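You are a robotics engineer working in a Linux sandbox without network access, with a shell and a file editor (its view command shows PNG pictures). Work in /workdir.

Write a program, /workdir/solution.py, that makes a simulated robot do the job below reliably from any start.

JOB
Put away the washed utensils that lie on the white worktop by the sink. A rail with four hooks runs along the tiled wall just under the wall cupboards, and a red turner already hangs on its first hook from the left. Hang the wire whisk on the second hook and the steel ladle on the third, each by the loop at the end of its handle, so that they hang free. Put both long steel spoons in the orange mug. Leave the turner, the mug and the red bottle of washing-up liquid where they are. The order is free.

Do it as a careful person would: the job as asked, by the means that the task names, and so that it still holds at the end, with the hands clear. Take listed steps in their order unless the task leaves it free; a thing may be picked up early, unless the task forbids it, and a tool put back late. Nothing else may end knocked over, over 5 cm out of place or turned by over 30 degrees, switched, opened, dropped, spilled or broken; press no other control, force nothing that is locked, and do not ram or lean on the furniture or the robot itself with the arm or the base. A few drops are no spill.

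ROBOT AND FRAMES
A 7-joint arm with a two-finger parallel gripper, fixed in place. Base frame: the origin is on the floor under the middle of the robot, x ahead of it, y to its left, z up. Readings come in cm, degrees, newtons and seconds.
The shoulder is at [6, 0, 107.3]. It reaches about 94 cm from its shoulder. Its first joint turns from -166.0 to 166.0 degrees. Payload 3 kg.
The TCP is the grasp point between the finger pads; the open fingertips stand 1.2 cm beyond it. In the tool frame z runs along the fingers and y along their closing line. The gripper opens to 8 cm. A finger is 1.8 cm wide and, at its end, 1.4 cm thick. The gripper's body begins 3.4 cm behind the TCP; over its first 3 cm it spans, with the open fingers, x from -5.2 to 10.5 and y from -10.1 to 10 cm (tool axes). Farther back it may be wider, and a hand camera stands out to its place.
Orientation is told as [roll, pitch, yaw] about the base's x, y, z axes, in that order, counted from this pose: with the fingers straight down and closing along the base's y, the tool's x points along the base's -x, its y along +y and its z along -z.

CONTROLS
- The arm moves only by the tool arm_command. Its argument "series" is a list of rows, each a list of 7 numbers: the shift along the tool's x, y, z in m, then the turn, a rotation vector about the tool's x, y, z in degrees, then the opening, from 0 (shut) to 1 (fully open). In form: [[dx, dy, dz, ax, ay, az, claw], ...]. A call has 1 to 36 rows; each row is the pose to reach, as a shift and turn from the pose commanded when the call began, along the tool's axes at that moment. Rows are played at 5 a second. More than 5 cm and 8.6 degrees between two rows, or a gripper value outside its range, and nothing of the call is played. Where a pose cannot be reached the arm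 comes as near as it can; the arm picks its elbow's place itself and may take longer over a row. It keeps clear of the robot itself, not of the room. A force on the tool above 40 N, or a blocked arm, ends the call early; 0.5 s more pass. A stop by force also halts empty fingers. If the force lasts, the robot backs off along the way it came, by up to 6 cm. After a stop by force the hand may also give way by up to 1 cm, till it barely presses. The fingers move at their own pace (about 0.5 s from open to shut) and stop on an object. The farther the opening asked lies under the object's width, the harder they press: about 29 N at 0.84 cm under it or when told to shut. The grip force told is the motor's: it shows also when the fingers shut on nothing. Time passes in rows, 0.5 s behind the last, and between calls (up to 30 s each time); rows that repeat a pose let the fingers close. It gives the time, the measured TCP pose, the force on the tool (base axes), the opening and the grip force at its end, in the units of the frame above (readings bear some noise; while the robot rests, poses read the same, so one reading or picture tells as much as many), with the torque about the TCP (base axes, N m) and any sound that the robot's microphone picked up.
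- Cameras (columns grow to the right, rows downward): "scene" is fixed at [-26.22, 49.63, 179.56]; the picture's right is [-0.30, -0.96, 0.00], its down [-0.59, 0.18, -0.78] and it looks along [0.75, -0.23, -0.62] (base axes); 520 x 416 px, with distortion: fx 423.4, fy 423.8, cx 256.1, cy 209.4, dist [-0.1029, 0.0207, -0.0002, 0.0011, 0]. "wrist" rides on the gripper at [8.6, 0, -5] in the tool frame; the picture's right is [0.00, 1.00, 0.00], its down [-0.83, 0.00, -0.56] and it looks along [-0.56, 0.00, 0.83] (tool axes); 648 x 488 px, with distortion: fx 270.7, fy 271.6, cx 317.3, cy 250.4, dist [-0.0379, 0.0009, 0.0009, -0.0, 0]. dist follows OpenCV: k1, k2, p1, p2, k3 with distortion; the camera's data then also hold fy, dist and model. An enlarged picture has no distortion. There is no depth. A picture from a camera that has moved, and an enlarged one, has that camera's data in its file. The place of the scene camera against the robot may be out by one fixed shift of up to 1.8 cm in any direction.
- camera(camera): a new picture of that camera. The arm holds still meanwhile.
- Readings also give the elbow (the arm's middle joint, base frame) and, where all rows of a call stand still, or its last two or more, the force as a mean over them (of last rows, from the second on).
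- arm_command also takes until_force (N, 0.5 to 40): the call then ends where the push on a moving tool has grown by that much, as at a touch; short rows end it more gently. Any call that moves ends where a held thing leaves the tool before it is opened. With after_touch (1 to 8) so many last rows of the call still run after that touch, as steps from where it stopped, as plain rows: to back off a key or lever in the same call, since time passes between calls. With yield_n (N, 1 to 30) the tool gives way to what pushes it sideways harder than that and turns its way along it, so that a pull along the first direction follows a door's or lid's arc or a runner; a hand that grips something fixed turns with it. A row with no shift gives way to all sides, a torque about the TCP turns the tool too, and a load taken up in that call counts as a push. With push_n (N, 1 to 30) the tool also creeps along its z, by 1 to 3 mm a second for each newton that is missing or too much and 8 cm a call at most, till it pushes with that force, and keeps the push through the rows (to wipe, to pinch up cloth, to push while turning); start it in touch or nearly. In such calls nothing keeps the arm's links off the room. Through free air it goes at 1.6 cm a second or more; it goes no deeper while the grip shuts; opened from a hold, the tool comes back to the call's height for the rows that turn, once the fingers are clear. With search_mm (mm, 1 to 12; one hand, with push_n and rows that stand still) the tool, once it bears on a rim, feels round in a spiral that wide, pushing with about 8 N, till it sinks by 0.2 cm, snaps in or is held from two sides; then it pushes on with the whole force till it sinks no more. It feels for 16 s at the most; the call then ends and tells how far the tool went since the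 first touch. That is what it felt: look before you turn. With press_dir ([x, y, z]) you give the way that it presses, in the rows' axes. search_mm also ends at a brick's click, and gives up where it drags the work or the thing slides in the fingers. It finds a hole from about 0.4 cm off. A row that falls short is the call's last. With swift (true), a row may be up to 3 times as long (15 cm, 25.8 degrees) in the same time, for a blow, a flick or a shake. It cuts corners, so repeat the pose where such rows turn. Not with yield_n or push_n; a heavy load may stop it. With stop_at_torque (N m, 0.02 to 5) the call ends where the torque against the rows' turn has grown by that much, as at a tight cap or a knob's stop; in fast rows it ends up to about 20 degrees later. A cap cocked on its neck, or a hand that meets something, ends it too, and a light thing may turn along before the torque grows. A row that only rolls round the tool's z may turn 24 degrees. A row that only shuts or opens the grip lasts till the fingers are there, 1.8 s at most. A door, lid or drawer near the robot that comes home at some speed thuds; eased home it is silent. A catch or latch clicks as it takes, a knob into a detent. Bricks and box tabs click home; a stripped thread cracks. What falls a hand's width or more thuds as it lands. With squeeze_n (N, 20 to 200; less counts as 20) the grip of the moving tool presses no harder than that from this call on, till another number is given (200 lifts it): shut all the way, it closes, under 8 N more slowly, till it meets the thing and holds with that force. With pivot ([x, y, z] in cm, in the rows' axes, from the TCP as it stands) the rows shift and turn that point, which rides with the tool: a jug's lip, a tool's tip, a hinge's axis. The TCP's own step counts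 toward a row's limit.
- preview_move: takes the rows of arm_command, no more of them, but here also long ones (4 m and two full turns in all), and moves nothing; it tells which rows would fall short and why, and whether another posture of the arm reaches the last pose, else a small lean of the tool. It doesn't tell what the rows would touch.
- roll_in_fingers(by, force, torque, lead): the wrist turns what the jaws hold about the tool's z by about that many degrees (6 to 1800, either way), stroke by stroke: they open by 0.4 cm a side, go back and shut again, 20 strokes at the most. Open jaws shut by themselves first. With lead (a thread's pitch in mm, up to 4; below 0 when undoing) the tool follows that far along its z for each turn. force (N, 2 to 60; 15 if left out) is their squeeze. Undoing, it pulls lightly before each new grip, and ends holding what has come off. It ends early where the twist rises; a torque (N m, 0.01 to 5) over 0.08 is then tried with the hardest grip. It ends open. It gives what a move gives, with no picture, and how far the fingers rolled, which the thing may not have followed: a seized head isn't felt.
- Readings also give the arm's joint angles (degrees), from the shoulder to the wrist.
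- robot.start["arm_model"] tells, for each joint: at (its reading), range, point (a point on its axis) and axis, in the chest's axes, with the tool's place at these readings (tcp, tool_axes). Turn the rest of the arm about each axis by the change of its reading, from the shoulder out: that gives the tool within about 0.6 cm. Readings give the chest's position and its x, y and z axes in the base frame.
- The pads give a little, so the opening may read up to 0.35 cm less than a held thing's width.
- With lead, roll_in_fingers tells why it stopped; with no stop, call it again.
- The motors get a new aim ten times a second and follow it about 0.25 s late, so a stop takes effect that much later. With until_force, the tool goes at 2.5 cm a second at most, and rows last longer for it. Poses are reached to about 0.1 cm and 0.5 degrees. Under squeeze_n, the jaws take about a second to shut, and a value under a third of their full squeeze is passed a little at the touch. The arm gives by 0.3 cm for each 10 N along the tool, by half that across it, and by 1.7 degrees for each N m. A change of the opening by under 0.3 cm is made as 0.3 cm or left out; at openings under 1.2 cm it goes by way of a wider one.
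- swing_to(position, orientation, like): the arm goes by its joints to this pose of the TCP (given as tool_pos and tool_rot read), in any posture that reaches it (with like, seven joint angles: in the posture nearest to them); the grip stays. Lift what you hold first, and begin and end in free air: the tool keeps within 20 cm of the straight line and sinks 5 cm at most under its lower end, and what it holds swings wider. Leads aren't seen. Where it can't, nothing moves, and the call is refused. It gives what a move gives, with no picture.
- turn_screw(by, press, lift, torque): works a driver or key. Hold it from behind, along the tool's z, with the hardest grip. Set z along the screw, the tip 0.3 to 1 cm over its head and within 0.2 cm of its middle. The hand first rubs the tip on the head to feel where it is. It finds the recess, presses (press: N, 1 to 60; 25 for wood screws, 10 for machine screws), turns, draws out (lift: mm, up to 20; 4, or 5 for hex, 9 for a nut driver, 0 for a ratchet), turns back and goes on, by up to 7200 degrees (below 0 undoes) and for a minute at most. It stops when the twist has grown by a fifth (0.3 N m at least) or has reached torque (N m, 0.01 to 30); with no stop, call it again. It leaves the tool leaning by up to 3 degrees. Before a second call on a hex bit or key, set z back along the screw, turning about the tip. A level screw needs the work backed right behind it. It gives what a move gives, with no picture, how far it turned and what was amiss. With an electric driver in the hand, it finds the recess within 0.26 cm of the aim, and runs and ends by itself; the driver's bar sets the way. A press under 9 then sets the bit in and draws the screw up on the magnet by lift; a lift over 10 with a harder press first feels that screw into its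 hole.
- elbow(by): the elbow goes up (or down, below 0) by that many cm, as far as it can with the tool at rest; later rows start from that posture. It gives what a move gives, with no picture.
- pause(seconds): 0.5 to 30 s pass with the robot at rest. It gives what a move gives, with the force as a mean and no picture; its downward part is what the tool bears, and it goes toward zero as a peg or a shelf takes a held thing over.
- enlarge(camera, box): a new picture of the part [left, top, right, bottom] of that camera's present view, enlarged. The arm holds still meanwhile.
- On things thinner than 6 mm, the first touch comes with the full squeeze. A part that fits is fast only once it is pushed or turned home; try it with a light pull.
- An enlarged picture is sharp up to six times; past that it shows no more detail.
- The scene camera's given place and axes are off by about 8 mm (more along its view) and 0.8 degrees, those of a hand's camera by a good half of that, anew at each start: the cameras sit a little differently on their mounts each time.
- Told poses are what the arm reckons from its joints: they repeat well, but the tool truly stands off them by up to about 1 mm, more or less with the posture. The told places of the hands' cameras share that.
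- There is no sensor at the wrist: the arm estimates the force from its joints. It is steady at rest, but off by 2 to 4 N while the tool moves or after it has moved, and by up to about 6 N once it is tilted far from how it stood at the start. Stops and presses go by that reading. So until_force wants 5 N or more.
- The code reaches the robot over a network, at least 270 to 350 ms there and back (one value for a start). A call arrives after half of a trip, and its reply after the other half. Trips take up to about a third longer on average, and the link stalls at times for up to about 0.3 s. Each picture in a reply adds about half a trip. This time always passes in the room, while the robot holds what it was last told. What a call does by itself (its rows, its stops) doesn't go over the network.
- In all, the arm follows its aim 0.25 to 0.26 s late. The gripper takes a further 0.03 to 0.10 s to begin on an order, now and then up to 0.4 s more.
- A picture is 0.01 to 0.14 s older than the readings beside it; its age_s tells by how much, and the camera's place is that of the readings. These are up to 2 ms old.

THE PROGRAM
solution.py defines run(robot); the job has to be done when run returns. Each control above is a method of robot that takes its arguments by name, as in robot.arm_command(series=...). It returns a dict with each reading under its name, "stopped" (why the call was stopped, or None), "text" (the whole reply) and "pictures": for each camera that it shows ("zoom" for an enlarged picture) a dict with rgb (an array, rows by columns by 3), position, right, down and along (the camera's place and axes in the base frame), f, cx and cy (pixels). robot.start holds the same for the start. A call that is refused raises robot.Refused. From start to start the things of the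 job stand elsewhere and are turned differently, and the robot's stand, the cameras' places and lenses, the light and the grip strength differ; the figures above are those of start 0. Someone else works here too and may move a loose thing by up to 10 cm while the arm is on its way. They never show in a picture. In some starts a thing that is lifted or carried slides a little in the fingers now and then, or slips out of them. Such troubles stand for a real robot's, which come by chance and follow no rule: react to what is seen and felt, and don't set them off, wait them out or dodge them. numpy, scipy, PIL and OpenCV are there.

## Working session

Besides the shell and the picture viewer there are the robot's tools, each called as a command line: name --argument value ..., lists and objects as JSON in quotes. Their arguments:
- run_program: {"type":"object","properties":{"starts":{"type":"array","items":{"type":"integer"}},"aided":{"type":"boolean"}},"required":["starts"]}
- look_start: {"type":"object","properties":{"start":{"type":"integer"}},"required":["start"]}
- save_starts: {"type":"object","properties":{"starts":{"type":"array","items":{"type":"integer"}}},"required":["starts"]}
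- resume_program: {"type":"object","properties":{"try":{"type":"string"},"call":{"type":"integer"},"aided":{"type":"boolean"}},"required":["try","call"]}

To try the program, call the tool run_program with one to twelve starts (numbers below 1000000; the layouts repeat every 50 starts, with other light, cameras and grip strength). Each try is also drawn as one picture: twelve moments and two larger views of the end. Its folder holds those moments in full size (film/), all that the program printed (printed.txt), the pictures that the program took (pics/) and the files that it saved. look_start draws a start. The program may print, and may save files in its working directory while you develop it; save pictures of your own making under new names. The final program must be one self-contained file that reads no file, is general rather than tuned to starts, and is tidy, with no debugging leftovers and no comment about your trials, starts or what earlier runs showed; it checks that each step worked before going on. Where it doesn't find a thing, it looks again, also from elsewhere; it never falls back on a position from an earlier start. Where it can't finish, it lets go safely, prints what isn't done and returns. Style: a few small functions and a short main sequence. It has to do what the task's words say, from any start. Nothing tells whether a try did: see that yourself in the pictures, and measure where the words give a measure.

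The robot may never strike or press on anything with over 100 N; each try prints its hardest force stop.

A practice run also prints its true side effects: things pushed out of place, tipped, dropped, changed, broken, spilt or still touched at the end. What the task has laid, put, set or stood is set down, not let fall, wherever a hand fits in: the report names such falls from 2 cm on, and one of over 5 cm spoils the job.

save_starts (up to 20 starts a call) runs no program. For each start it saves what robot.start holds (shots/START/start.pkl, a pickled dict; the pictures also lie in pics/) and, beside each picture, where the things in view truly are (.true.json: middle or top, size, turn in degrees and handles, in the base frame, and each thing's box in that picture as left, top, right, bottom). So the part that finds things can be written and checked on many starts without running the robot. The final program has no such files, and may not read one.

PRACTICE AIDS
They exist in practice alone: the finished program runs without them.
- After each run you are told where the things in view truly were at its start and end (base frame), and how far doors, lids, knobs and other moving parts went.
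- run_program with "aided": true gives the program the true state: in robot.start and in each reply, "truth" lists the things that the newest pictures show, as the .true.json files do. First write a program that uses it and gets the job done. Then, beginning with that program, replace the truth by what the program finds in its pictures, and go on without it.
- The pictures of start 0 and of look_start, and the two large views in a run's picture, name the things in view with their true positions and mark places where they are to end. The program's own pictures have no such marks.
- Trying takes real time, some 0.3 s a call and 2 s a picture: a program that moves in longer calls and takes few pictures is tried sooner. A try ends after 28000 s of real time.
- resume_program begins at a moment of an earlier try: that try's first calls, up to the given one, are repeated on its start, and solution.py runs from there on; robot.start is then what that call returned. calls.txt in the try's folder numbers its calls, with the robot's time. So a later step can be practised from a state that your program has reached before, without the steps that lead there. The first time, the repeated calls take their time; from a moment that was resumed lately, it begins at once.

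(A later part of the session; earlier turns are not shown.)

```bash
cd /workdir; cat src/g_survey.py src/h_pick.py
```

```text
# ---------------------------------------------------------------- taking stock

KINDS = {"mug": MUG, "ladle": LADLE, "first spoon": SPOON, "second spoon": SPOON, "whisk": WHISK}
JOB = ["whisk", "ladle", "first spoon", "second spoon"]
SURVEYS = [[(-22, -16, -12, 3), (-38, -24, -12, 3), (-38, -48, -12, 3), (-44, -68, -8, 3)],       # spots, and how far aside to look from
           [(-16, -12, -20, -8), (-18, -32, -16, 8), (-42, -18, 0, -8), (-42, -42, 0, 10), (-42, -62, -14, 12)]]


def get_bearings(arm):
    """Find the kitchen, turning the hand on the spot until one pose of it matches far better than any other."""
    views, guesses = [], []
    for swivel in (0, -70, -70, 210):
        if swivel:
            by_the_mast = gap_to_balls(carry_balls(arm.tool, HAND_BALLS), STAND_BALLS) < 1
            arm.swing(arm.joints, np.clip(arm.joints + (-15 * by_the_mast, 0, 0, 0, 0, 0, swivel), LOWEST, HIGHEST))
        views.append(arm.look())
        calibrate(arm, views)
        guesses += find_kitchen(views[-1])
        scores = len(views) * match(views, KITCHEN_OUTLINE, np.array(guesses), 1.1, 0, 2)
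        kitchen = guesses[scores.argmax()]
        rivals = [score for guess, score in zip(guesses, scores) if np.linalg.norm(guess - kitchen) > 8]
        note("kitchen", scores.max(), max([0.3, *rivals]), as_six(kitchen))
        if scores.max() > max([0.3, *rivals]) + 0.2:
            break
    if scores.max() < 0.5:
        raise Failed("the worktop is not in view")
    arm.base = np.linalg.inv(kitchen)


def look_down(arm, spot, height, aside=0 * X):
    """Go where the camera looks down at a spot on the worktop, from as nearly above it as the arm can."""
    spot = np.r_[spot[:2], WORKTOP]
    home = unit(np.r_[(carry(arm.base, SHOULDER) - spot)[:2], 0])
    arm.face(spot, [spot + aside + back * home + (height - back / 4) * Z for back in range(0, 40, 5)])


def look_again(arm, views, name):
    """The pose of a thing that does not show clearly in the views, from a close look at the three likeliest; None if it is in none."""
    kind, tried = KINDS[name], []
    found = [*sightings(views, kind), *(ladle_sightings(views) if kind is LADLE else ())]
    for guess, score in sorted(found, key=lambda one: -one[1]):
        middle = carry(guess, kind.balls[:, :3].mean(0))
        if score > 0.2 and may_lie(kind, guess) and len(tried) < 3 and all(np.linalg.norm(middle - other) > 4 for other in tried):
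            tried.append(middle)
            note("again", name, score, guess[:2, 3], heading(guess[:3, 0]))
            with contextlib.suppress(Failed):
                look_down(arm, middle, 30)
                return look_closely(arm, name, guess, least=0.65)
    return None


def survey(arm, stowed, stations):
    """Look over the whole worktop, and give the poses of what lies there."""
    views = []
    for station in stations:
        look_down(arm, station, 42, (*station[2:], 0))
        views.append(arm.look())
    calibrate(arm, views)
    arm.base = np.linalg.inv(refine_kitchen(views, np.eye(4))) @ arm.base
    places, due = {}, [name for name in JOB if name not in stowed]
    for view in views:
        view.hide(SINK_RIM)
    for least, names in ((0.25, ["mug"]), (0.6, due), (0.4, due), (0.55, [name for name in stowed if KINDS[name] is SPOON])):
        for name in [name for name in KINDS if name in names and name not in places]:      # the clearest first, lest one be taken for another
            kind = KINDS[name]
            place, score = spot([view.in_colour() for view in views] if kind is MUG else views, kind)
            note("spot", name, score, place[:2, 3], heading(place[:3, 0]))
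            if score > least:
                places[name], arm.clutter[name] = place, carry_balls(place, kind.balls)
                for view in views:
                    view.hide(arm.clutter[name])
    found = {name: look_again(arm, views, name) for name in due if name not in places}
    return places | {name: place for name, place in found.items() if place is not None}


# ---------------------------------------------------------------- picking up and laying down

FINGERTIPS = np.array(list(itertools.product((-0.9, 0.9), (-1, 1), [1.2])))
LADLE_RIDGE = [(0, -0.1, 1.53), (0, 0, 1.73), (30, 1, 2.11), (54, 1.97, 2.47), (84, 3.34, 2.77),     # as the ladle rolls, how far aside
               (115, 4.99, 3.32), (150, 7.05, 3.43), (180, 8.73, 3.01)]                              # and up its handle's edge is


def grip(along, slant, roll=0.0, height=0.0, swivel=0.0):
    """The tool's pose on a handle, so far from its end, with the camera on the end's side."""
    return pose((-along, 0, height)) @ turn(Z, swivel) @ turn(X, 180 + roll) @ turn(Y, slant)


def grips(kind, place):
    """Ways to take a thing that lies in this pose, with their costs.  The ladle must be held where it balances."""
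    if kind is WHISK:
        roll = roll_of(place)
        return [(abs(along - 9) + abs(lean - roll - 5) / 5 - slant / 10, grip(along, slant, lean - roll))
                for along in (8, 9) for slant in (18, 26) for lean in range(-15, 16, 6)]
    if kind is LADLE:
        return [(cost + abs(swivel) / 5, grip(along, slant, 0, 0.12 + 0.043 * along, swivel)) for swivel in (-8, 0, 8)
                for cost, along, slant in ((0, 19.2, -3), (1, 19.2, -9), (1.5, 18.5, 0), (3, 17.5, -3), (4, 16.8, 0))]
    return [(abs(along - 5) / 3 + abs(swivel) / 10 - slant / 10, grip(along, slant - 1.2, 0, 0, swivel))
            for along in (2, 3, 4, 5, 6) for slant in (-3, -9) for swivel in (-15, 0, 15)]


def on_top(tool, kind):
    """The pose, raised till the fingertips just clear the worktop; for a flat spoon they press on it lightly."""
    lowest = carry(tool, FINGERTIPS * (1, kind.opening / 2 + 1.3, 1))[:, 2].min()
    return pose(max(0, WORKTOP + (-0.13 if kind is SPOON else 0.08) - lowest) * Z) @ tool


def overlooking(tool, place):
    """A pose above a grip from which the camera sees the handle up to its end."""
    return back(tool, 12) @ pose(max(0, between(tool, place)[0, 3] - 6) * X)


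def plan_grip(arm, name, place):
    """The handiest grip on a thing, as a pose on the thing, and the posture from which to come down to it."""
    kind = KINDS[name]
    place = level(place) @ LADLE.rests[0] if kind is LADLE else place
    costs, tools = zip(*[(cost, on_top(place @ hold, kind)) for cost, hold in grips(kind, place)])
    with arm.allowing(name):
        order = arm.ranked(tools, costs, kind.opening)
        ways = [[overlooking(tools[k], place), back(tools[k], 4), tools[k], pose(13 * Z) @ tools[k]] for k in order]
        number, joints = arm.plan(ways, kind.opening)
    return between(place, tools[order[number]]), joints


def can_grip(arm, name, place):
    with contextlib.suppress(Failed):
        return bool(plan_grip(arm, name, place))


def align_end(view, place, guess):
    """A spoon's pose, slid along the handle to where its end shows, or to where that was guessed if it is out of view."""
    along, slides = unit(place[:3, 0] * (1, 1, 0)), np.linspace(-4, 4, 321)
    poses = np.array([pose(along * (slide + along @ (guess - place)[:3, 3])) @ place for slide in slides])
    return poses[np.argmax(match([view], SPOON.outline[SPOON.outline[:, 0] == 0], poses, 1.1) - 0.1 * np.abs(slides))]


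def look_closely(arm, name, place, again=False, least=0.5):
    """Where a thing lies now, as seen from here, after a guess.  Looking again, from nearer, only tells how far aside."""
    kind = KINDS[name]
    spread, rests = ((0, 0.4, 0, 0, 0, 0.4), kind.rests[:1]) if again else (1, kind.rests)
    view = arm.look(carry(place, kind.outline[:, :3]), 0.8 if again else 2)
    view.hide(carry_balls(arm.tool @ arm.held, KINDS[arm.holding].balls) if arm.holding else SINK_RIM)
    view = view.in_colour() if kind is MUG else view
    found, _ = likeliest(settle(view, kind, level(place) @ rest, spread) for rest in rests)
    score = match([view], kind.outline, found[None], 1.1, slack=2)[0] / max(view.shows(carry(found, kind.outline[:, :3])), 0.25)
    note("close", name, score, as_six(between(place, found)), roll_of(found), view.index)
    if score < least:
        raise Failed(f"the {name} is no longer where it was seen")
    if kind is SPOON:
        found = align_end(view, found, place)
        note("end", between(place, found)[0, 3], view.shows(carry(found, [1.5 * X])))
    arm.clutter[name] = carry_balls(found, kind.balls)
    return found @ turn(X, roll_of(place)) if kind is WHISK else found


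def find_loop(arm, place):
    """The whisk's pose with its loop in the x-z plane, from a look at the loop from each side."""
    views = []
    for side in (-1, 1):
        look_down(arm, place[:3, 3], 20, carry(place, (-3, side * 11, 0)) * (1, 1, 0) - place[:3, 3] * (1, 1, 0))
        place = look_closely(arm, "whisk", place)
        views.append(arm.look(carry(place, [(0.5, 0, 0), (-3, 0, 0)]), 1.5))
    place = fit(views, WHISK_LOOP, place, (0.2, 0.15, 0.15, 20, 0.5, 1), 2, tries=2)[0]
    place, score = likeliest(fit(views, WHISK_LOOP, place @ turn(X, roll), (0.1, 0.05, 0.05, 10, 0.3, 0.5), 1.5, tries=1) for roll in range(0, 180, 36))
    note("loop", score, place[:3, 3], roll_of(place), view_ids(views))
    if score < 0.3:
        raise Failed("the whisk's loop can't be made out")
    return place @ turn(X, 180 * (place[2, 2] < 0))


def check_grip(arm, name):
    if abs(arm.width - KINDS[name].width) > 0.4:
        raise Failed(f"the {name} is not between the fingers")


def end_shift(view, held):
    """How far along its handle the held whisk has slid, and how clearly the domed end of that shows."""
    slides = np.linspace(-3, 3, 301)
    scores = match([view], WHISK_END, np.array([held @ pose(slide * X) for slide in slides]), 1.2, 1, 3)
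    best = np.argmax(scores - 0.05 * np.abs(slides))
    return slides[best], scores[best]


def see_held(arm):
    """Bring the held thing's pose up to date."""
    name, held, kind = arm.holding, arm.held, KINDS[arm.holding]
    check_grip(arm, name)
    view = arm.look(carry(arm.tool @ held, [*kind.shown[:, :3], *[X] * (kind is WHISK)]), 1).in_hand()
    facing = held @ turn(X, np.degrees(np.arctan(held[1, 2] / held[1, 1])))
    pinch = facing @ pose(np.linalg.inv(facing)[:3, 3])
    found, score = fit([view], moved(between(pinch, facing), kind.shown), pinch, kind.play, 1.2, flipped=1, toll=0.01)
    held = found @ between(pinch, held)
    note("held", name, score, as_six(between(pinch, found)), arm.width, view.index)
    if kind is WHISK:
        shift, score = end_shift(view, found @ between(pinch, facing))
        held = held @ pose(shift * X)
        note("bar", shift, score)
    if score > 0.3:
        take_hold(arm, name, held)
    elif not view.dark:
        raise Failed(f"the {name} has shifted in the fingers")


def take_hold(arm, name, held):
    balls = KINDS[name].balls
    arm.holding, arm.held, arm.load = name, held, carry_balls(held, balls[balls[:, 0] < -5])


def right_ladle(arm, place):
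    """Roll the ladle back towards lying on its handle: the shut fingertips press on the upper edge of that and draw it aside.

    From far over it is only rolled to its last stop but one, for it easily goes too far."""
    side, roll = np.sign(roll_of(place)), abs(roll_of(place))
    stages = [(side * aside, WORKTOP + height) for angle, aside, height in LADLE_RIDGE if 30 * (roll > 45) <= angle < roll + 1][::-1]
    path = np.array([stages[0] + np.array((0, 8)), stages[0] + np.array((0, 1)), *stages])
    ridge = level(place @ pose((-9, side * 0.69, 0.97))) @ pose((path[0, 0] - 0.3 * side) * Y)
    ways = [[ridge @ pose((0, -aside, height)) @ grip(0, -4, swivel=swivel) @ pose(-1.2 * Z) for aside, height in path]
            for swivel in (0, -15, 15, -30, 30)]
    with arm.allowing("ladle"):
        number, joints = arm.plan(ways, 0, 12)
    arm.travel(joints)
    arm.move(openings=(0, 0))
    arm.approach(ways[number][1])
    arm.move(*ways[number][2:], step=0.12, until_force=16)
    note("righted", roll_of(place), arm.reading["ft_force"], arm.reading["stopped"], (arm.tool - ways[number][-1])[:3, 3])
    arm.move(pose(Z) @ arm.aim, step=0.2)
    arm.move(back(arm.aim, 11), openings=[8])
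    return level(place) @ pose(0.6 * (path[0, 0] - path[-1, 0]) * Y) @ LADLE.rests[0]


def fetch_ladle(arm, place, hold):
    """Pinch the ladle with an upright hand, however it is rolled, and lay it down in the open; gives its pose there."""
    tool = on_top(pose(carry(place, hold[:3, 3]), (level(place) @ LADLE.rests[0] @ hold)[:3, :3]), LADLE)
    arm.opening = LADLE.opening
    arm.approach(back(tool, 2))
    arm.move(tool, step=0.3, until_force=10)
    arm.move(openings=(0, 0, 0))
    note("fetch", arm.width, (arm.tool - tool)[:3, 3])
    lift(arm, "ladle", between(arm.tool, place))
    return lay_down(arm)


def come_over(arm, name, place):
    """Bring the hand over a thing; gives where that lies now, and the grip as a pose on it."""
    for attempt in range(6):
        hold, joints = plan_grip(arm, name, place)
        arm.travel(joints)
        place = look_closely(arm, name, place)
        if name != "ladle" or abs(roll_of(place)) < 15:
            return place, hold
        balls = arm.clutter[name]
        with arm.allowing(name):
            can_roll = on_worktop(balls[:, :3], 2) and (attempt or arm.gap(balls, FURNITURE[2:]) > 6)
        place = right_ladle(arm, place) if can_roll else fetch_ladle(arm, place, hold)
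    raise Failed("the ladle will not lie on its handle")


def close_on(arm, name, place):
    """Shut the fingers on a thing that lies on the worktop; gives its pose in the tool's frame."""
    kind = KINDS[name]
    place, hold = come_over(arm, name, place)
    arm.opening = kind.opening
    arm.approach(back(on_top(place @ hold, kind), 4))
    place = look_closely(arm, name, place, again=True)
    tool = on_top(place @ hold, kind)
    arm.move(*[back(tool, distance) for distance in (4, 0.6, 0.4, 0.3, 0.2, 0.1, 0)], step=0.7, until_force=10)
    note("down", as_six(between(tool, arm.tool)), arm.reading["ft_force"], arm.reading["stopped"])
    if np.linalg.norm(between(tool, arm.tool)[:3, 3]) > 0.5:
        raise Failed(f"the fingers met something on their way to the {name}")
    with contextlib.suppress(Failed):                  # fingers that rub on the worktop can jolt the arm to a stop
        arm.move(openings=[0])
    arm.move(openings=(0, 0))
    note("grip", arm.width, arm.reading["grip_force"])
    check_grip(arm, name)
    held = between(arm.tool, place)
    held = turn(Z, -heading(held[:3, 0])) @ held
    held[1, 3] = 0
    return held


def lift(arm, name, held):
    take_hold(arm, name, held)
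    del arm.clutter[name]
    arm.move(pose(2 * Z) @ arm.aim, step=0.7)
    arm.move(pose(11 * Z) @ arm.aim, step=2)


def pick(arm, name, place):
    """Take a thing off the worktop."""
    if name == "whisk":
        place = find_loop(arm, place)
    lift(arm, name, close_on(arm, name, place))
    see_held(arm)


def lay_down(arm):
    """Lay the held thing on a free part of the worktop, as upright as the hand can turn it; gives its pose there."""
    name, kind = arm.holding, KINDS[arm.holding]
    rests = [kind.rests[0] @ turn(X, roll) for roll in range(-90, 90, 6)] if kind is WHISK else kind.rests
    options = [(np.hypot(x + 35, y + 26) / 10 + abs(yaw) / 90 + abs(roll_of(rest)) / 6, pose((x, y, 0)) @ turn(Z, yaw) @ pose(13 * X) @ rest)
               for x in range(-45, -24, 5) for y in range(-56, -13, 6) for yaw in (0, 90, -90, 180) for rest in rests]
    costs, places = zip(*[(cost, place) for cost, place in options if on_worktop(carry(place, kind.balls[:, :3]), 4)])
    tools = [on_top(arm.tool_for(place), kind) for place in places]
    costs = costs + 8 * np.exp(-arm.gap(placed(np.array(places), kind.balls), FURNITURE[2:]) / 3)
    order = [k for k in arm.ranked(tools, costs, kind.opening) if tools[k][2, 2] < -0.5]
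    number, joints = arm.plan([[pose(13 * Z) @ tools[k], tools[k]] for k in order], kind.opening, 11)
    note("lay down", name, as_six(places[order[number]]))
    arm.travel(joints)
    arm.move(tools[order[number]], step=0.4, until_force=12)
    arm.clutter[name] = carry_balls(places[order[number]], kind.balls)
    arm.release([kind.opening] * 3, 11)
    return places[order[number]]


def free_hand(arm):
    """Lay down what the hand may hold, or else draw it clear of things."""
    arm.move(openings=[arm.opening] * 2)
    if arm.holding == "ladle" and arm.width > 1.3:     # it has slid to where its handle is wider
        along = np.interp(arm.width, (1.3, 1.45, 1.75, 2), (-13, -9.3, -5.5, -2))
        take_hold(arm, "ladle", arm.held @ pose((np.linalg.inv(arm.held)[0, 3] - along) * X))
    if arm.holding and arm.width > 0.12:
        lay_down(arm)
    elif arm.opening < 7.5:
        arm.holding, arm.load = None, NO_BALLS
        rooms = arm.hand_room(np.array([back(arm.aim, distance) for distance in range(9)]))
        arm.release([min(8, arm.width + 1.2)] * 2, np.minimum(rooms, 3).argmax() if arm.aim[2, 3] > OVER_THINGS else 9)
```

```bash
cd /workdir; cat src/i_hang.py src/j_mug.py src/k_job.py; cat dev/dbg.py; cat dev/dry.py
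```

```text
# ---------------------------------------------------------------- hanging

SEAT = 142.3                                           # the height of a hook's wire at its lowest
HOOKS = {"whisk": 0, "ladle": -10, "nothing": -20}
HOOK_WIRE = np.array([(-1.4, 0, 1.9), (-1.4, 0, 0.6), (-1.2, 0, 0.2), (-0.75, 0, 0), (0.75, 0, 0), (1.2, 0, 0.2), (1.4, 0, 0.6), (1.4, 0, 4)])
HOOK_OUTLINE = rod(*np.c_[HOOK_WIRE, np.full(8, 0.19)], spacing=0.1)
LEAD_IN = np.array([pose((-21 - 0.8 * k, -8 - 2.4 * k, -2 - 2 * k)) for k in range(7)])        # the way up to a hook, backwards
HOOK_BALLS = {f"hook for {name}": np.c_[HOOK_WIRE + (0, y, SEAT), np.full(8, 0.3)] for name, y in HOOKS.items()}


def attitude(twist, rise, roll, swing=0):
    """A thing turned from lying with its end towards the wall.  At a roll of 90 the hand is on its right."""
    return turn(Z, twist) @ turn(Y, -rise) @ turn(X, roll) @ turn(Y, -swing)


def hanging(name, side):
    """The pose in which a thing hangs on its hook, with its upper side to the right (1) or to the left (-1)."""
    return attitude(0, 90, side * 90, 10) @ pose(-0.55 * X) if name == "ladle" else pose(-0.2 * Z) @ attitude(0, 90, side * 90)


def find_hook(arm, name):
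    """The pose of a thing's hook, from a look at it from each side, and from farther off too if it is not plain."""
    hook, views = pose((0, HOOKS[name], SEAT)), []
    for ahead, below, least in ((14, 3, 0.45), (26, 8, 0.35)):
        for side in (1, -1):
            arm.face(hook[:3, 3] + Z, [carry(hook, (-ahead - more, side * 13, -below)) for more in (0, 3, 7, 12)])
            views.append(arm.look(carry(hook, HOOK_WIRE), 2))
        found, score = fit(views, HOOK_OUTLINE, hook, (0.5, 0.5, 0.2, 0, 0, 0), 1.5, flipped=1)
        note("hook", name, score, found[:3, 3], view_ids(views))
        if score > least:
            return found
    raise Failed(f"the hook for the {name} can't be made out")


def plan_hanging(arm, hook, way_in, entries, exits):
    """The best attitudes in which to hang the held thing and to let go of it, and the posture to come from.

    way_in gives the thing's poses for an entry attitude; entries and exits are lists of costs and attitudes."""
    tool = lambda T: arm.tool_for(hook @ T)
    with arm.allowing(f"hook for {arm.holding}"):
        ins = arm.ranked([tool(way_in(turned)[-3]) for _, turned in entries], np.array([cost for cost, _ in entries]))
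        outs = arm.ranked([tool(pose(-0.4 * X) @ turned) for _, turned in exits], np.array([cost for cost, _ in exits]))
        pairs = [(entries[ins[i]][1], exits[outs[j]][1]) for i, j in sorted(np.ndindex(min(len(ins), 30), min(len(outs), 30)), key=sum)]
        pairs = [(entry, leaving) for entry, leaving in pairs if entry[:3, 2] @ leaving[:3, 2] > 0]
        ways = ([LEAD_IN[0] @ way_in(entry)[0], *way_in(entry), pose(-0.4 * X) @ leaving] for entry, leaving in pairs)
        number, joints = arm.plan(([*map(tool, way)] for way in ways), 8, 6)
    note("plan", number, [np.round(as_six(T)[3:]) for T in pairs[number]], joints)
    return *pairs[number], joints


def come_to_hook(arm, hook, way_in, entries, exits):
    """Bring the held thing before its hook; gives its attitudes for hanging.

    It is turned low over the worktop, for what falls into the sink is lost, and again if it tips in the fingers meanwhile."""
    for _ in range(3):
        held = arm.held
        entry, leaving, joints = plan_hanging(arm, hook, way_in, entries, exits)
        near = arm.tool_for(hook @ way_in(entry)[0])
        count, joints = arm.go_along(joints, LEAD_IN @ near)
        note("lead", count)
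        arm.travel(joints)
        see_held(arm)
        if np.linalg.norm(as_six(between(held, arm.held))[3:]) < 7:
            break
    arm.move(*(LEAD_IN @ near)[:count][::-1], near)
    return entry, leaving


def whisk_way(entry):
    """The loop's way: to under the hook's tip, round it in front, over it and down."""
    outwards = -unit(entry[:3, 0] * (1, 1, 0))
    return [pose(HOOK_WIRE[0] + out * outwards + up * Z) @ entry
            for out, up in ((4, -4), (0, -4), (2, -3.5), (2, 0.7), (0, 0.7), (0, 0.4), (0, -0.9))]


def lower_loop(arm, hook, over, threaded):
    """Lower the whisk's loop, here and there, till a tug tells that the hook's tip is in it; gives the hook's pose as felt."""
    sight = unit((hook @ over - arm.tool @ arm.lens)[:3, 3] * (1, 1, 0))      # along it the loop's place is least sure
    for aside in (-0.1, -0.4, 0.2, -0.7, 0.5, -1, 0.8, -1.3):
        see_held(arm)
        guess = pose(aside * sight) @ hook
        arm.move(arm.tool_for(guess @ over))
        arm.move(arm.tool_for(guess @ threaded), step=0.15, until_force=10)
        note("lowered", aside, (arm.tool @ arm.held)[:3, 3] - hook[:3, 3], arm.reading["ft_force"], arm.reading["stopped"])
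        if not arm.reading["stopped"] and (arm.tool @ arm.held - guess @ threaded)[2, 3] < 0.3:
            arm.move(arm.tool_for(guess @ threaded @ pose(-1.3 * X)), step=0.1, until_force=10)
            note("tug", (arm.tool @ arm.held)[:3, 3] - hook[:3, 3], arm.reading["ft_force"], arm.reading["stopped"])
            if arm.reading["stopped"]:
                return pose(0.8 * aside * sight) @ hook
        arm.move(pose(1.8 * Z) @ arm.aim, step=0.5)
    raise Failed("the whisk's loop would not go over its hook")


def thread_whisk(arm, hook):
    """Bring the whisk's loop over the hook's tip; gives the tool's way to swing it down."""
    entries = [((rise / 15) ** 2 + (roll / 15) ** 2 + abs(twist - 30) / 60, attitude(twist, rise, -90 - roll))
               for twist in (15, 30, 45, 60) for rise in (5, 10, 15, 20, 24) for roll in range(-10, 31, 5)]
    exits = [((90 - rise) / 6 + (twist / 30) ** 2 + (swing / 15) ** 2, attitude(twist, rise, -90, swing))
             for twist in (20, 30, 40) for rise in range(35, 76, 5) for swing in (-10, 0, 10, 20)]
    entry, leaving = come_to_hook(arm, hook, whisk_way, entries, exits)
    tool = lambda T: arm.tool_for(hook @ T)
    near, under, *around, over, _, threaded = whisk_way(entry)
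    views = []
    for way in ([under], around, [over]):
        arm.move(*map(tool, way), step=1.5)
        views.append(arm.look(carry(hook, HOOK_WIRE[:5]), 0.8))
        views[-1].hide(carry_balls(arm.tool @ arm.held, ball_row((-1.3, 0, 0, 0.6), (-8, 0, 0, 0.6), 12)))
    seen, score = fit(views, HOOK_OUTLINE[HOOK_OUTLINE[:, 0] < 0.5], hook, (0.2, 0.2, 0.1, 0, 0, 0), 1.5, flipped=1)
    note("hook again", score, seen[:3, 3] - hook[:3, 3], view_ids(views))
    hook = seen if score > 0.35 else hook
    with arm.leaving_by(*map(tool, (over, *around[::-1], near))):
        hook = lower_loop(arm, hook, over, threaded)
    swing = [entry @ nudge(as_six(between(entry, leaving)) * share) for share in np.linspace(0, 1, 9)]
    bend = [(-1.4, 0, 1)] + [(-0.75 - 0.65 * np.cos(angle), 0, 0.65 - 0.65 * np.sin(angle)) for angle in np.radians(np.linspace(10, 75, 8))]
    return [tool(pose(point) @ turned) for point, turned in zip(bend, swing)]


def ladle_way(entry, aside=0.0, lean=0.5):
    """From the front to above the hook, sideways till the handle leans on the wire, and down along it."""
    def leaning(x, z, press):
        place = pose((x + aside, 0, z)) @ entry @ pose(-0.75 * X)
        return pose((carry(np.linalg.inv(place), (-1, 0, 0.7))[2] - 0.56 - press) / entry[1, 2] * Y) @ place
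    high = 3.1 + 2 * entry[2, 0]
    return [leaning(*step) for step in ((-5, high + lean, -1.8), (-0.4, high + lean, -1.8), (-0.4, high + lean, 0),
                                        (-0.4, high, lean), (0.2, 2.2, lean), (0, -2.2, lean))]


def thread_ladle(arm, hook):
    """Lower the ladle's bent end over the hook till the hook bears it; gives the tool's way to swing it down."""
    entries = [((90 - rise) / 10 + (twist / 10) ** 2 + ((swing - 10) / 20) ** 2, attitude(side * twist, rise, side * 90, swing))
               for side in (1, -1) for twist in (0, -6, -12) for rise in range(45, 81, 5) for swing in (0, 10, 20, 30)]
    exits = [((90 - rise) / 10 + (twist / 20) ** 2 + ((swing - 10) / 10) ** 2, attitude(side * twist, rise, side * 90, swing))
             for side in (1, -1) for twist in (0, -10, -20, -30) for rise in range(40, 81, 5) for swing in (5, 10, 15, 20)]
    entry, leaving = come_to_hook(arm, hook, ladle_way, entries, exits)
    tool = lambda T: arm.tool_for(hook @ T)
    for aside, lean in ((0, 0.5), (0.3, 1.1), (-0.3, 1.1)):
        see_held(arm)
        *over, funnel, low = map(tool, ladle_way(entry, aside, lean))
        with arm.leaving_by(over[0]):
            arm.move(*over, step=0.7)
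        arm.move(funnel, low, step=0.15, until_force=10)
        arch = carry(np.linalg.inv(hook) @ arm.tool @ arm.held, 0.75 * X)
        note("lowered", aside, arch, arm.reading["ft_force"], arm.reading["stopped"], "expected", 0.19 + 1.02 * entry[0, 0])
        if arm.reading["stopped"] and arch[2] < 1.3 + entry[0, 0]:
            break
        arm.move(*over[::-1], step=0.7)
    else:
        raise Failed("the ladle would not catch on its hook")
    with contextlib.suppress(Failed):
        see_held(arm)
    arch = carry(np.linalg.inv(hook) @ arm.tool @ arm.held, 0.75 * X) + 0.2 * Z
    return [tool(pose(arch) @ T @ pose(-0.75 * X)) for T in [entry, *glide(entry, leaving, 1, 3)]]


def hang(arm, hook):
    """Hang the held thing on its hook and take the hand away."""
    name = arm.holding
    way = (thread_whisk if name == "whisk" else thread_ladle)(arm, hook)
    with contextlib.suppress(Failed):                  # on the hook as it is, it may as well swing down by itself
        arm.move(*way, step=0.5, swivel=4)
    note("swung", arm.reading["ft_force"], arm.reading["stopped"])
    arm.clutter[name] = carry_balls(hook @ hanging(name, -np.sign((arm.tool @ arm.held)[1, 2])), KINDS[name].balls)
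    arm.release([*np.arange(arm.width + 0.3, 8, 0.35), 8], 6)


def see_hanging(arm, name):
    """Whether a thing hangs on its hook, by a look from the left or else from the right."""
    kind, hook = KINDS[name], pose((0, HOOKS[name], SEAT))
    places = np.array([hook @ hanging(name, side) for side in (1, -1)])
    for aside in (10, -10):
        arm.face(carry(hook, -12 * Z), [carry(hook, (-ahead, aside, -12)) for ahead in (30, 35, 40)])
        view = arm.look(placed(places, kind.balls)[..., :3].reshape(-1, 3), 5)
        score = max(fit([view], kind.outline, place, (0.3, 0.5, 0.5, 0, 2, 2), flipped=1)[1] for place in places)
        note("hangs", name, score, view.index)
        if score > 0.45:
            return True
    return False


# ---------------------------------------------------------------- sliding a spoon clear and standing it in the mug

BOWL = 18.35                                           # from the end of a spoon's handle to the middle of its bowl
MUG_DEPTH = 8.7
STICKING_OUT = SPOON.outline[SPOON.outline[:, 0] > -14]


def free_slides(arm, name, place):
    """The three best shifts that take a spoon past nothing to where it can be gripped."""
    shifts = np.array([length * turn(Z, direction)[:3, 0] for length in (3, 6, 9, 12, 16) for direction in range(0, 360, 20)])
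    with arm.allowing(name):
        order = arm.ranked([pose(shift) @ place @ grip(5, 0) for shift in shifts], np.linalg.norm(shifts, axis=1) / 15, SPOON.opening)
        gaps = [arm.gap(placed(np.array([pose(share * shift) @ place for share in np.linspace(0, 1, 12)]), SPOON.balls), FURNITURE[2:]) for shift in shifts]
    good = (shifts[k] for k in order if gaps[k].min() > min(gaps[k][0] - 0.1, 1)
            and on_worktop(carry(place, [-2 * X, -BOWL * X]) + shifts[k], 1.5) and can_grip(arm, name, pose(shifts[k]) @ place))
    return list(itertools.islice(good, 3))


def slide_clear(arm, name, place):
    """Press the shut fingertips on a spoon that can't be gripped where it lies, and slide it to where it can."""
    costs, presses = zip(*[(abs(along - 12) / 12 + abs(slant) / 40 + abs(np.sin(np.radians(2 * yaw))) / 3,
                            pose((-along, 0, -0.22)) @ turn(Z, yaw) @ turn(X, 180) @ turn(Y, slant) @ pose((0.9 * np.sign(slant), 0, -1.2)))
                           for along in (3, 6, 9, 12, 14, BOWL) for yaw in range(0, 360, 15) for slant in (-20, 0, 20)])
    shifts = free_slides(arm, name, place)
    with arm.allowing(name):
        options = [(shift, presses[k]) for shift in shifts for k in arm.ranked(place @ presses, np.array(costs), 0)[:60]]
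        number, joints = arm.plan([[back(place @ press, 12), place @ press, pose(shift) @ place @ press] for shift, press in options], 0, 12)
    shift, press = options[number]
    note("slide", name, shift, as_six(press), number)
    arm.travel(joints)
    tool = look_closely(arm, name, place) @ press
    arm.move(openings=(0, 0))
    arm.approach(back(tool, 1.5))
    arm.move(tool, step=0.3, until_force=16)
    if not arm.reading["stopped"]:
        arm.move(pose(shift) @ tool, step=0.25, until_force=14)
    note("slid", arm.reading["ft_force"], arm.reading["stopped"])
    place = pose((arm.tool - tool)[:3, 3] * (1, 1, 0)) @ tool @ np.linalg.inv(press)
    arm.clutter[name] = carry_balls(place, SPOON.balls)
    arm.move(back(arm.aim, 12), openings=[8])
    return place


def mug_way(mug, held, direction, lean, roll):
    """The tool's way with a spoon: where the camera sees the mug, over its rim, inside it and at its floor."""
    above, inside, bottom = [pose(mug[:3, 3]) @ turn(Z, direction) @ pose((-aside * lean / 24, 0, height)) @ attitude(0, 90 - lean, roll)
                             @ pose(BOWL * X) @ np.linalg.inv(held) for aside, height in ((0.3, 4.5), (0.5, -2), (0.8, 2.4 - MUG_DEPTH))]
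    looking = pose(mug[:3, 3]) @ turn(Z, heading(above[:3, 2])) @ pose((-13, 0, 16)) @ attitude(0, 35, 180)
    return [looking, above, inside, bottom]


def plan_standing(arm, mug, towards):
    """The best attitude in which to put a spoon into the mug, to lean about the way wished, and the posture to begin in."""
    options = list(itertools.product(range(0, 360, 15), (6, 15, 24, 30), (0, -30, 30, -60, 60, -90, 90, -135, 135, 180)))
    ways = [mug_way(mug, arm.held, *option) for option in options]
    outwards = unit(mug[:3, 3] - carry(arm.base, SHOULDER))
    costs = np.array([abs(lean - 24) / 10 + abs(roll) / 60 - way[1][:3, 2] @ outwards for (_, lean, roll), way in zip(options, ways)])
    costs += [(((direction - heading(towards) + 180) % 360 - 180) / 50) ** 2 for direction, _, _ in options]
    costs += gap_to_boxes(placed(np.array([leaning_in(mug, option[0], 36) for option in options]), SPOON.balls), FURNITURE[2:]) < 0.5
    costs += [np.clip(FRONT + 8 - carry(way[0] @ arm.held, -12 * X)[0], 0, 10) / 4 for way in ways]        # it is not to be held over the floor
    order = arm.emptied().ranked([way[3] for way in ways], costs, 3)
    order = [k for k in order if arm.gap(placed(np.array([ways[k][0], *glide(*ways[k][:2], 4, 15)]), arm.load)).min() > 0.5]
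    number, joints = arm.emptied().plan([ways[k] for k in order], 3, 6)
    note("mug plan", options[order[number]], number, joints)
< truncated lines 246-301 >
..., name)
    pick(arm, name, places.pop(name))
    stowed[name] = hook
    hang(arm, hook)
    if not see_hanging(arm, name):
        raise Failed(f"the {name} is not on its hook")


def put_in_mug(arm, name, places, stowed):
    """The spoon is to lean beside the other if that stands in the mug already, and else out of the way to it."""
    if "mug" not in places:
        raise Failed("the mug was not seen")
    if not can_grip(arm, name, places[name]):
        places[name] = slide_clear(arm, name, places[name])
    pick(arm, name, places.pop(name))
    other = JOB[2] if name == JOB[3] else JOB[3]
    towards = stowed[other][:3, 0] if other in stowed else (places["mug"] - places.get(other, arm.base))[:3, 3]
    places["mug"], stowed[name] = stand_in_mug(arm, places["mug"], towards)
    place = see_standing(arm, places["mug"])
    if place is None:
        raise Failed(f"the {name} is not in the mug")
    stowed[name], arm.clutter[name] = place, carry_balls(place, SPOON.balls)


def take_stock(arm, stowed, stations):
    """Gives the poses of what lies on the worktop.  What lies there, or is not seen in its place, is no longer stowed."""
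    for name in [name for name in stowed if name in HOOKS and not see_hanging(arm, name)]:
        del stowed[name]
    places = survey(arm, stowed, stations)
    spoons = [name for name in stowed if name not in HOOKS]
    standing = any(name not in places for name in spoons) and "mug" in places and see_standing(arm, places["mug"]) is not None
    for name in spoons:
        if name in places or not standing:
            del stowed[name]
    return places


def work_through(arm, places, stowed, tries):
    """Put away what lies about.  What has failed often comes last, and what is hemmed in comes after what is not."""
    while names := [name for name in JOB if name in places]:
        name = min(names, key=lambda name: (tries[name] // 3, not can_grip(arm, name, places[name])))
        tries[name] += 1
        (put_on_hook if name in HOOKS else put_in_mug)(arm, name, places, stowed)


def run(robot):
    arm, stowed, tries, idle = Arm(robot), {}, collections.Counter(), 0
    for number in range(1, ROUNDS + 1):
        try:
            if not arm.clutter:
                get_bearings(arm)
                arm.clutter.update(HOOK_BALLS)
            free_hand(arm)
            places = take_stock(arm, stowed, SURVEYS[(number - 1) % 2])
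            idle = 0 if any(name in places for name in JOB) else idle + 1
            if len(stowed) == len(JOB) or idle == 4 or number == ROUNDS:
                break
            work_through(arm, places, stowed, tries)
        except (Failed, robot.Refused) as trouble:
            note("FAILED", trouble)
            print("Trouble:", trouble)
    left = [name for name in JOB if name not in stowed]
    print("Not put away: " + ", ".join(left) if left else "All is put away.")

import pickle, time
np.set_printoptions(precision=2,suppress=True,linewidth=200)
_N=[0]; TAG=['']
_vinit=View.__init__
def _view_init(self,arm,picture):
    _vinit(self,arm,picture)
    p=dict(picture); p['rgb']=cv2.imencode('.png',np.ascontiguousarray(picture['rgb']))[1]
    r={k:v for k,v in arm.reading.items() if k not in('pictures',)}
    if _N[0]==0:
        s=dict(arm.robot.start); s['pictures']={'wrist':dict(s['pictures']['wrist'])}; pickle.dump(s,open('start.pkl','wb'))
    import sys
    f=sys._getframe(1); names=[]
    while f is not None and len(names)<3:
        if f.f_code.co_name not in('look','<listcomp>','<genexpr>','_w'): names.append(f.f_code.co_name)
        f=f.f_back
    self.index=_N[0]
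    pickle.dump(dict(pic=p,reading=r,base=arm.base,mount=arm.mount,tag=TAG[0] or names[0]),open('view%03d.pkl'%_N[0],'wb')); _N[0]+=1
View.__init__=_view_init
_T0=time.time(); _ARM=[None]
_ainit=Arm.__init__
def _arm_init(self,robot): _ainit(self,robot); _ARM[0]=self
Arm.__init__=_arm_init
def note(*a):
    import sys
    f=lambda x: '%.2f'%x if isinstance(x,(float,np.floating)) else str(x)
    with open('log.txt','a') as o: o.write('[%.0f/%.0f] '%(_ARM[0].reading['time_s'],time.time()-_T0)+' '.join(map(f,a))+'\n')
def view_ids(views): return [v.index for v in views]
_FITS=[]; _fit=fit
def fit(views,outline,start,*a,**k):
    T,sc=_fit(views,outline,start,*a,**k)
    import sys
    pickle.dump(dict(ids=view_ids(views),riding=views[0].riding,outline=outline,start=start,T=T,score=sc,base=_ARM[0].base,mount=_ARM[0].mount,by=sys._getframe(1).f_code.co_name,a=a,k=k),open('fits.pkl','ab'))
    return T,sc
def truth_of(name):
    for t in _ARM[0].reading.get('truth',[]):
        if name.split()[-1] in t['name']: note('   truth',t['name'],carry(_ARM[0].base,t.get('centre',t.get('top'))),t['yaw'],t.get('tilt'))
_arr=Arm.arrived; _LAST={}
def _arrived(self,told,may_stop=False):
    import sys
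    r=self.reading; f=sys._getframe(1)
    while f.f_code.co_name in('approach','move','swing','travel','<genexpr>','release','face','look_down','_arrived'): f=f.f_back
    who=f.f_code.co_name
    pickle.dump(dict(who=who,base=self.base,told=told,holding=self.holding,held=self.held,**{k:v for k,v in r.items() if k not in('pictures','text')}),open('calls.pkl','ab'))
    if r['stopped'] and (not may_stop or 'as much as was asked' not in r['stopped']): note('STOP',who,r['stopped'][:90],r['ft_force'],self.joints)
    ts=[t for t in r.get('truth',[]) if 'centre' in t]
    if self.holding:
        Ti=np.linalg.inv(self.measured()); c=[np.r_[carry(Ti,t['centre']),carry(Ti,t['handles'][0]) if t.get('handles') else []] for t in ts if self.holding.split()[-1] in t['name']]
        if c:
            c=min(c,key=lambda p:np.linalg.norm(p[:3])); l=_LAST.get('held')
            if l is None or len(l)!=len(c) or np.abs(c-l).max()>.28: note('   TRUE in hand',who,c,'' if l is None or len(l)!=len(c) else c-l); _LAST['held']=c
    else: _LAST.pop('held',None)
    for t in ts:
        if any(w in t['name'] for w in('spoon','whisk','ladle')): continue
        l=_LAST.setdefault(t['name'],(np.array(t['centre']),t.get('yaw',0)))
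        if .35<np.abs(t['centre']-l[0]).max()<15 and sum(u['name']==t['name'] for u in ts)==1: note('   TRUE moved',who,t['name'],t['centre']-l[0]); _LAST[t['name']]=(np.array(t['centre']),t.get('yaw',0))
    return _arr(self,told,may_stop)
Arm.arrived=_arrived
"""Kinematic dry run with true perception: python dry.py first last [shake] [mix]"""
from env import *
import env, os
G=env.__dict__
B=L('bases.pkl')
def truth_pose(base,t):
    n=t['name']; c=carry(base,t['centre']); yaw=t['yaw']+heading(base[:3,0])
    if n=='long spoon': yaw+=-90 if SPOON_SIGN else 90
    return c,yaw
def scene(s):
    import t_find
    arm=fake_arm(L(f'/workdir/shots/{s}/start.pkl')); base=B[s]; P={}; ts=things0(s); K=true_kitchen(ts)
    if K is not None: base=np.linalg.inv(K)
    for t in ts:
        if t['name'] in t_find.KINDS:
            n=t['name'] if 'spoon' not in t['name'] else 'first spoon' if 'first spoon' not in P else 'second spoon'
            P[n]=level(t_find.truth_pose(base,t))@KINDS[n].rests[0]
        if t['name']=='mug': P['mug']=base@pose((*t['centre'][:2],100.3))@turn(Z,t['yaw'])@pose((-1.95,0,0))
    return base,P
if not os.path.exists('scenes.pkl'): pickle.dump([scene(s) for s in range(40)],open('scenes.pkl','wb'))
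SC=L('scenes.pkl')
class Refused(Exception): pass
class Fake:
    Refused=Refused
    def __init__(s,start,base,P):
        s.start=start; s.base=base; s.P=P; s.q=np.array(start['joint angles'],float); s.w=8; s.hold=None; s.worst={}; s.n=0; s.hung={}; s.inmug=[]; s.log=[]; s.carried={}
    def T(s): return link_poses(np.eye(4),s.q)[0,7]
    def read(s,stopped=None):
        T=s.T(); s.n+=1
        return dict(tool_pos=T[:3,3],tool_rot=Rotation.from_matrix(T[:3,:3]@FINGERS_DOWN).as_euler('xyz',degrees=True),gripper_width=s.w,stopped=stopped,ft_force=0,grip_force=0,time_s=0,**{'joint angles':s.q.copy()})
    def who(s):
        f=sys._getframe(2); out=[]
        while f:
            if f.f_code.co_name not in("approach","move","swing",'travel','<genexpr>','arm_command','release','face','look_down'): out.append(f.f_code.co_name)
            f=f.f_back
        return out[0]
    def audit(s,qs):
        a=s.arm.emptied(); a.base=s.base; w=s.who()
        skip=[s.hold and s.hold[0],s.busy]+[n for n in HOOK_BALLS if w in('lower_loop','leaving_by','thread_whisk','thread_ladle','hang','come_to_hook')]+s.inmug*(w=='stand_in_mug')
        a.clutter={n:carry_balls(T,KINDS[n].balls) for n,T in s.P.items() if n not in skip}|{n:b for n,b in HOOK_BALLS.items() if n not in skip}
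        a.opening=s.w; a.refused=[]
        if s.hold and w!='stand_in_mug': b=KINDS[s.hold[0]].balls; a.load=carry_balls(s.hold[1],b[b[:,0]<-5])
        r=a.room(np.array(qs)).min(); s.worst[w]=min(s.worst.get(w,9),r)
        if r<-1 and VERBOSE: print_('AUDIT',w,r,link_poses(s.base,np.array(qs))[[0,-1],7,:3,3],{n:round(float(gap_to_balls(placed(link_poses(s.base,np.array(qs))[:,7],np.vstack([HAND_BALLS,finger_balls(s.w)])),b).min()),1) for n,b in a.clutter.items() if 'hook' not in n},{n:round(float(gap_to_balls(placed(link_poses(s.base,np.array(qs))[:,7],np.vstack([HAND_BALLS,finger_balls(s.w)])),b).min()),1) for n,b in s.arm.clutter.items() if 'hook' not in n})
    def swing_to(s,position,orientation,like):
        q=np.array(like); s.audit(np.linspace(s.q,q,8)); s.q=q; s.track()
        if s.hold: s.carried.setdefault(s.hold[0],[]).append(carry(s.P[s.hold[0]],(-18 if s.hold[0]=='ladle' else -12,0,0)))
        return s.read()
    def track(s):
        if s.hold: s.P[s.hold[0]]=s.base@s.T()@s.hold[1]
    def arm_command(s,series,until_force=None,push_n=None):
        T0=s.arm.told; w=s.who(); qs=[s.q]; stop=None; before=s.base@s.T()
        for r in series:
            goal=T0@nudge(np.array(r[:6])*(100,100,100,1,1,1))
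            q,ok=solve_joints(np.eye(4),goal,s.q,30)
            if not ok[0]: s.log.append('short in '+w); break
            if w=='thread_ladle' and until_force and carry(s.base@goal@s.hold[1],.75*X)[2]<SEAT+.25: stop='touch'; break
            if w=='lower_loop' and until_force and abs(r[0])>.002 and abs(series[-1][0])>.01 and len(series)>12 and np.hypot(series[-1][0],series[-1][2])>.0125: stop='touch'; break
            s.q=q[0]; qs.append(s.q); s.track()
        s.audit(qs); op=series[-1][6]*8
        if w=="slide_clear" and until_force==14 and abs(series[-1][2])<abs(series[-1][0])+abs(series[-1][1]): s.P[s.busy]=pose((s.base@s.T()-before)[:3,3])@s.P[s.busy]
        if op==0 and w=='close_on': s.hold=(s.busy,between(s.base@s.T(),s.P[s.busy]))
        if s.hold and op>KINDS[s.hold[0]].width:
            n=s.hold[0]; s.hold=None; s.busy=n
            if w=='hang': s.hung[n]=1; s.P[n]=pose((0,HOOKS[n],SEAT))@hanging(n,-np.sign(s.P[n][1,2]))
            if w=='stand_in_mug': s.inmug.append(n); s.P[n]=leaning_in(s.P['mug'],heading(s.P[n][:3,0]),36)
        s.w=max(op,KINDS[s.hold[0]].width if s.hold else 0)
        s.audit([s.q])
        return s.read(stop)
R=[None]; print_=print
class V:
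    index=0
    def hide(s,b): pass
Arm.look=lambda s,*a: V()
_init=Arm.__init__
def init(s,robot): _init(s,robot); robot.arm=s; robot.busy=None
Arm.__init__=init
def bearings(arm): arm.base=R[0].base
def survey_(arm,stowed,stations):
    r=R[0]; r.busy=None
    for st in stations: look_down(arm,st,42,(*st[2:],0))
    out={n:T for n,T in r.P.items() if n not in r.hung and n not in r.inmug}
    for n,T in out.items(): arm.clutter[n]=carry_balls(T,KINDS[n].balls)
    return out
def closely(arm,name,place,again=False):
    r=R[0]; T=r.P[name]
    if name!='mug': r.busy=name

    seen=carry(np.linalg.inv(arm.tool@arm.lens),carry(T,KINDS[name].outline[:,:3])); u=seen[:,:2]/seen[:,2:]
    share=((np.abs(u[:,0])<1.15)&(u[:,1]>-.9)&(u[:,1]<.8)).mean()
    if name=="ladle" and not again and not (u[np.argmax(KINDS[name].outline[:,0]),1]>-.84): r.log.append('ladle end out of view %.2f'%u[np.argmax(KINDS[name].outline[:,0]),1])
    if share<.4: r.log.append('%s %.2f in view in %s'%(name,share,sys._getframe(1).f_code.co_name))
    arm.clutter[name]=carry_balls(T,KINDS[name].balls); return T
def fit_(views,outline,start,*a,**k):
    w=sys._getframe(1).f_code.co_name; r=R[0]
    if w=='find_loop': return r.P['whisk'],1
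    if w=='<genexpr>':
        f=sys._getframe(2)
        if f.f_code.co_name=='likeliest': return r.P['whisk'],1
        return start,float(f.f_locals['name'] in r.hung)
    if w=='see_standing': return (r.P[r.inmug[-1]],1) if r.inmug else (start,0)
    return start,1
def note_(*a):
    if a[0] in('FAILED','slide','lay down','refused','lead'): R[0].log.append(' '.join(str(x) for x in a[:2 if a[0]!='lead' else 9]))
    if VERBOSE: print(*a)
G.update(get_bearings=bearings,survey=survey_,look_closely=closely,fit=fit_,see_held=lambda arm: see_held_(arm),note=note_,match=lambda v,o,p,*a:np.zeros(len(p)),print=lambda *a:R[0].log.append(a[0]) if a[0].startswith('Not') else None,ROUNDS=5)
PIV=[float(x) for x in os.environ.get('PIV','0,0').split(',')]
def see_held_(arm):
    r=R[0]; w=sys._getframe(2).f_code.co_name
    if arm.holding=='ladle' and (w=='pick' or w=='come_to_hook' and not r.piv):
        r.piv=w!='pick'; T=turn(Y,PIV[r.piv])@r.hold[1]; r.hold=('ladle',T); take_hold(arm,'ladle',T); r.track()
def shaken(P,rng,names):
    for n in names:
        for _ in range(200):
            a=rng.uniform(0,360); T=pose(turn(Z,a)[:3,0]*rng.uniform(5,10))@P[n]; b=carry_balls(T,KINDS[n].balls)
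            if on_worktop(b[:,:3],.5) and gap_to_boxes(b,FURNITURE[2:])>1 and gap_to_balls(b,np.vstack([carry_balls(P[m],KINDS[m].balls) for m in P if m!=n]))>1.5: P[n]=T; break
VERBOSE=os.environ.get('V')
if __name__=='__main__':
    shake=len(sys.argv)>3 and int(sys.argv[3]); mix=len(sys.argv)>4 and int(sys.argv[4])
    for s in range(int(sys.argv[1]),int(sys.argv[2])):
        rng=np.random.default_rng(s+1000*shake+77*mix); t0=time.time(); G['RANDOM']=np.random.default_rng(0)
        b=(s+mix)%40; P=dict(SC[s][1]); miss=[n for n in KINDS if n not in P]
        for n in miss: P[n]=next(SC[k][1][n] for k in range(40) if n in SC[k][1] and gap_to_balls(carry_balls(SC[k][1][n],KINDS[n].balls),np.vstack([carry_balls(P[m],KINDS[m].balls) for m in P]))>2)
        P['whisk']=P['whisk']@turn(X,17 if not shake else rng.uniform(-60,60))
        if shake: shaken(P,rng,[rng.choice(['whisk','ladle']),rng.choice(['first spoon','second spoon','mug'])])
        if VERBOSE: pickle.dump((P,SC[b][0]),open('lastP.pkl','wb'))
        R[0]=r=Fake(L(f'/workdir/shots/{b}/start.pkl'),SC[b][0],P); G['run'](r)
        print(s,miss or '','%ds %d calls'%(time.time()-t0,r.n),list(r.hung)+r.inmug if len(r.hung)+len(r.inmug)<4 else 'OK',{k:round(v,1) for k,v in r.worst.items() if v<0},r.log,flush=True)
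        if os.environ.get('C'): print('    ',' | '.join('%s %d calls ymax %.0f xmin %.0f zmax %.0f end %s'%(n[:6],len(p),np.max(p,0)[1],np.min(p,0)[0],np.max(p,0)[2],p[-1].round()) for n,p in r.carried.items()),flush=True)
```

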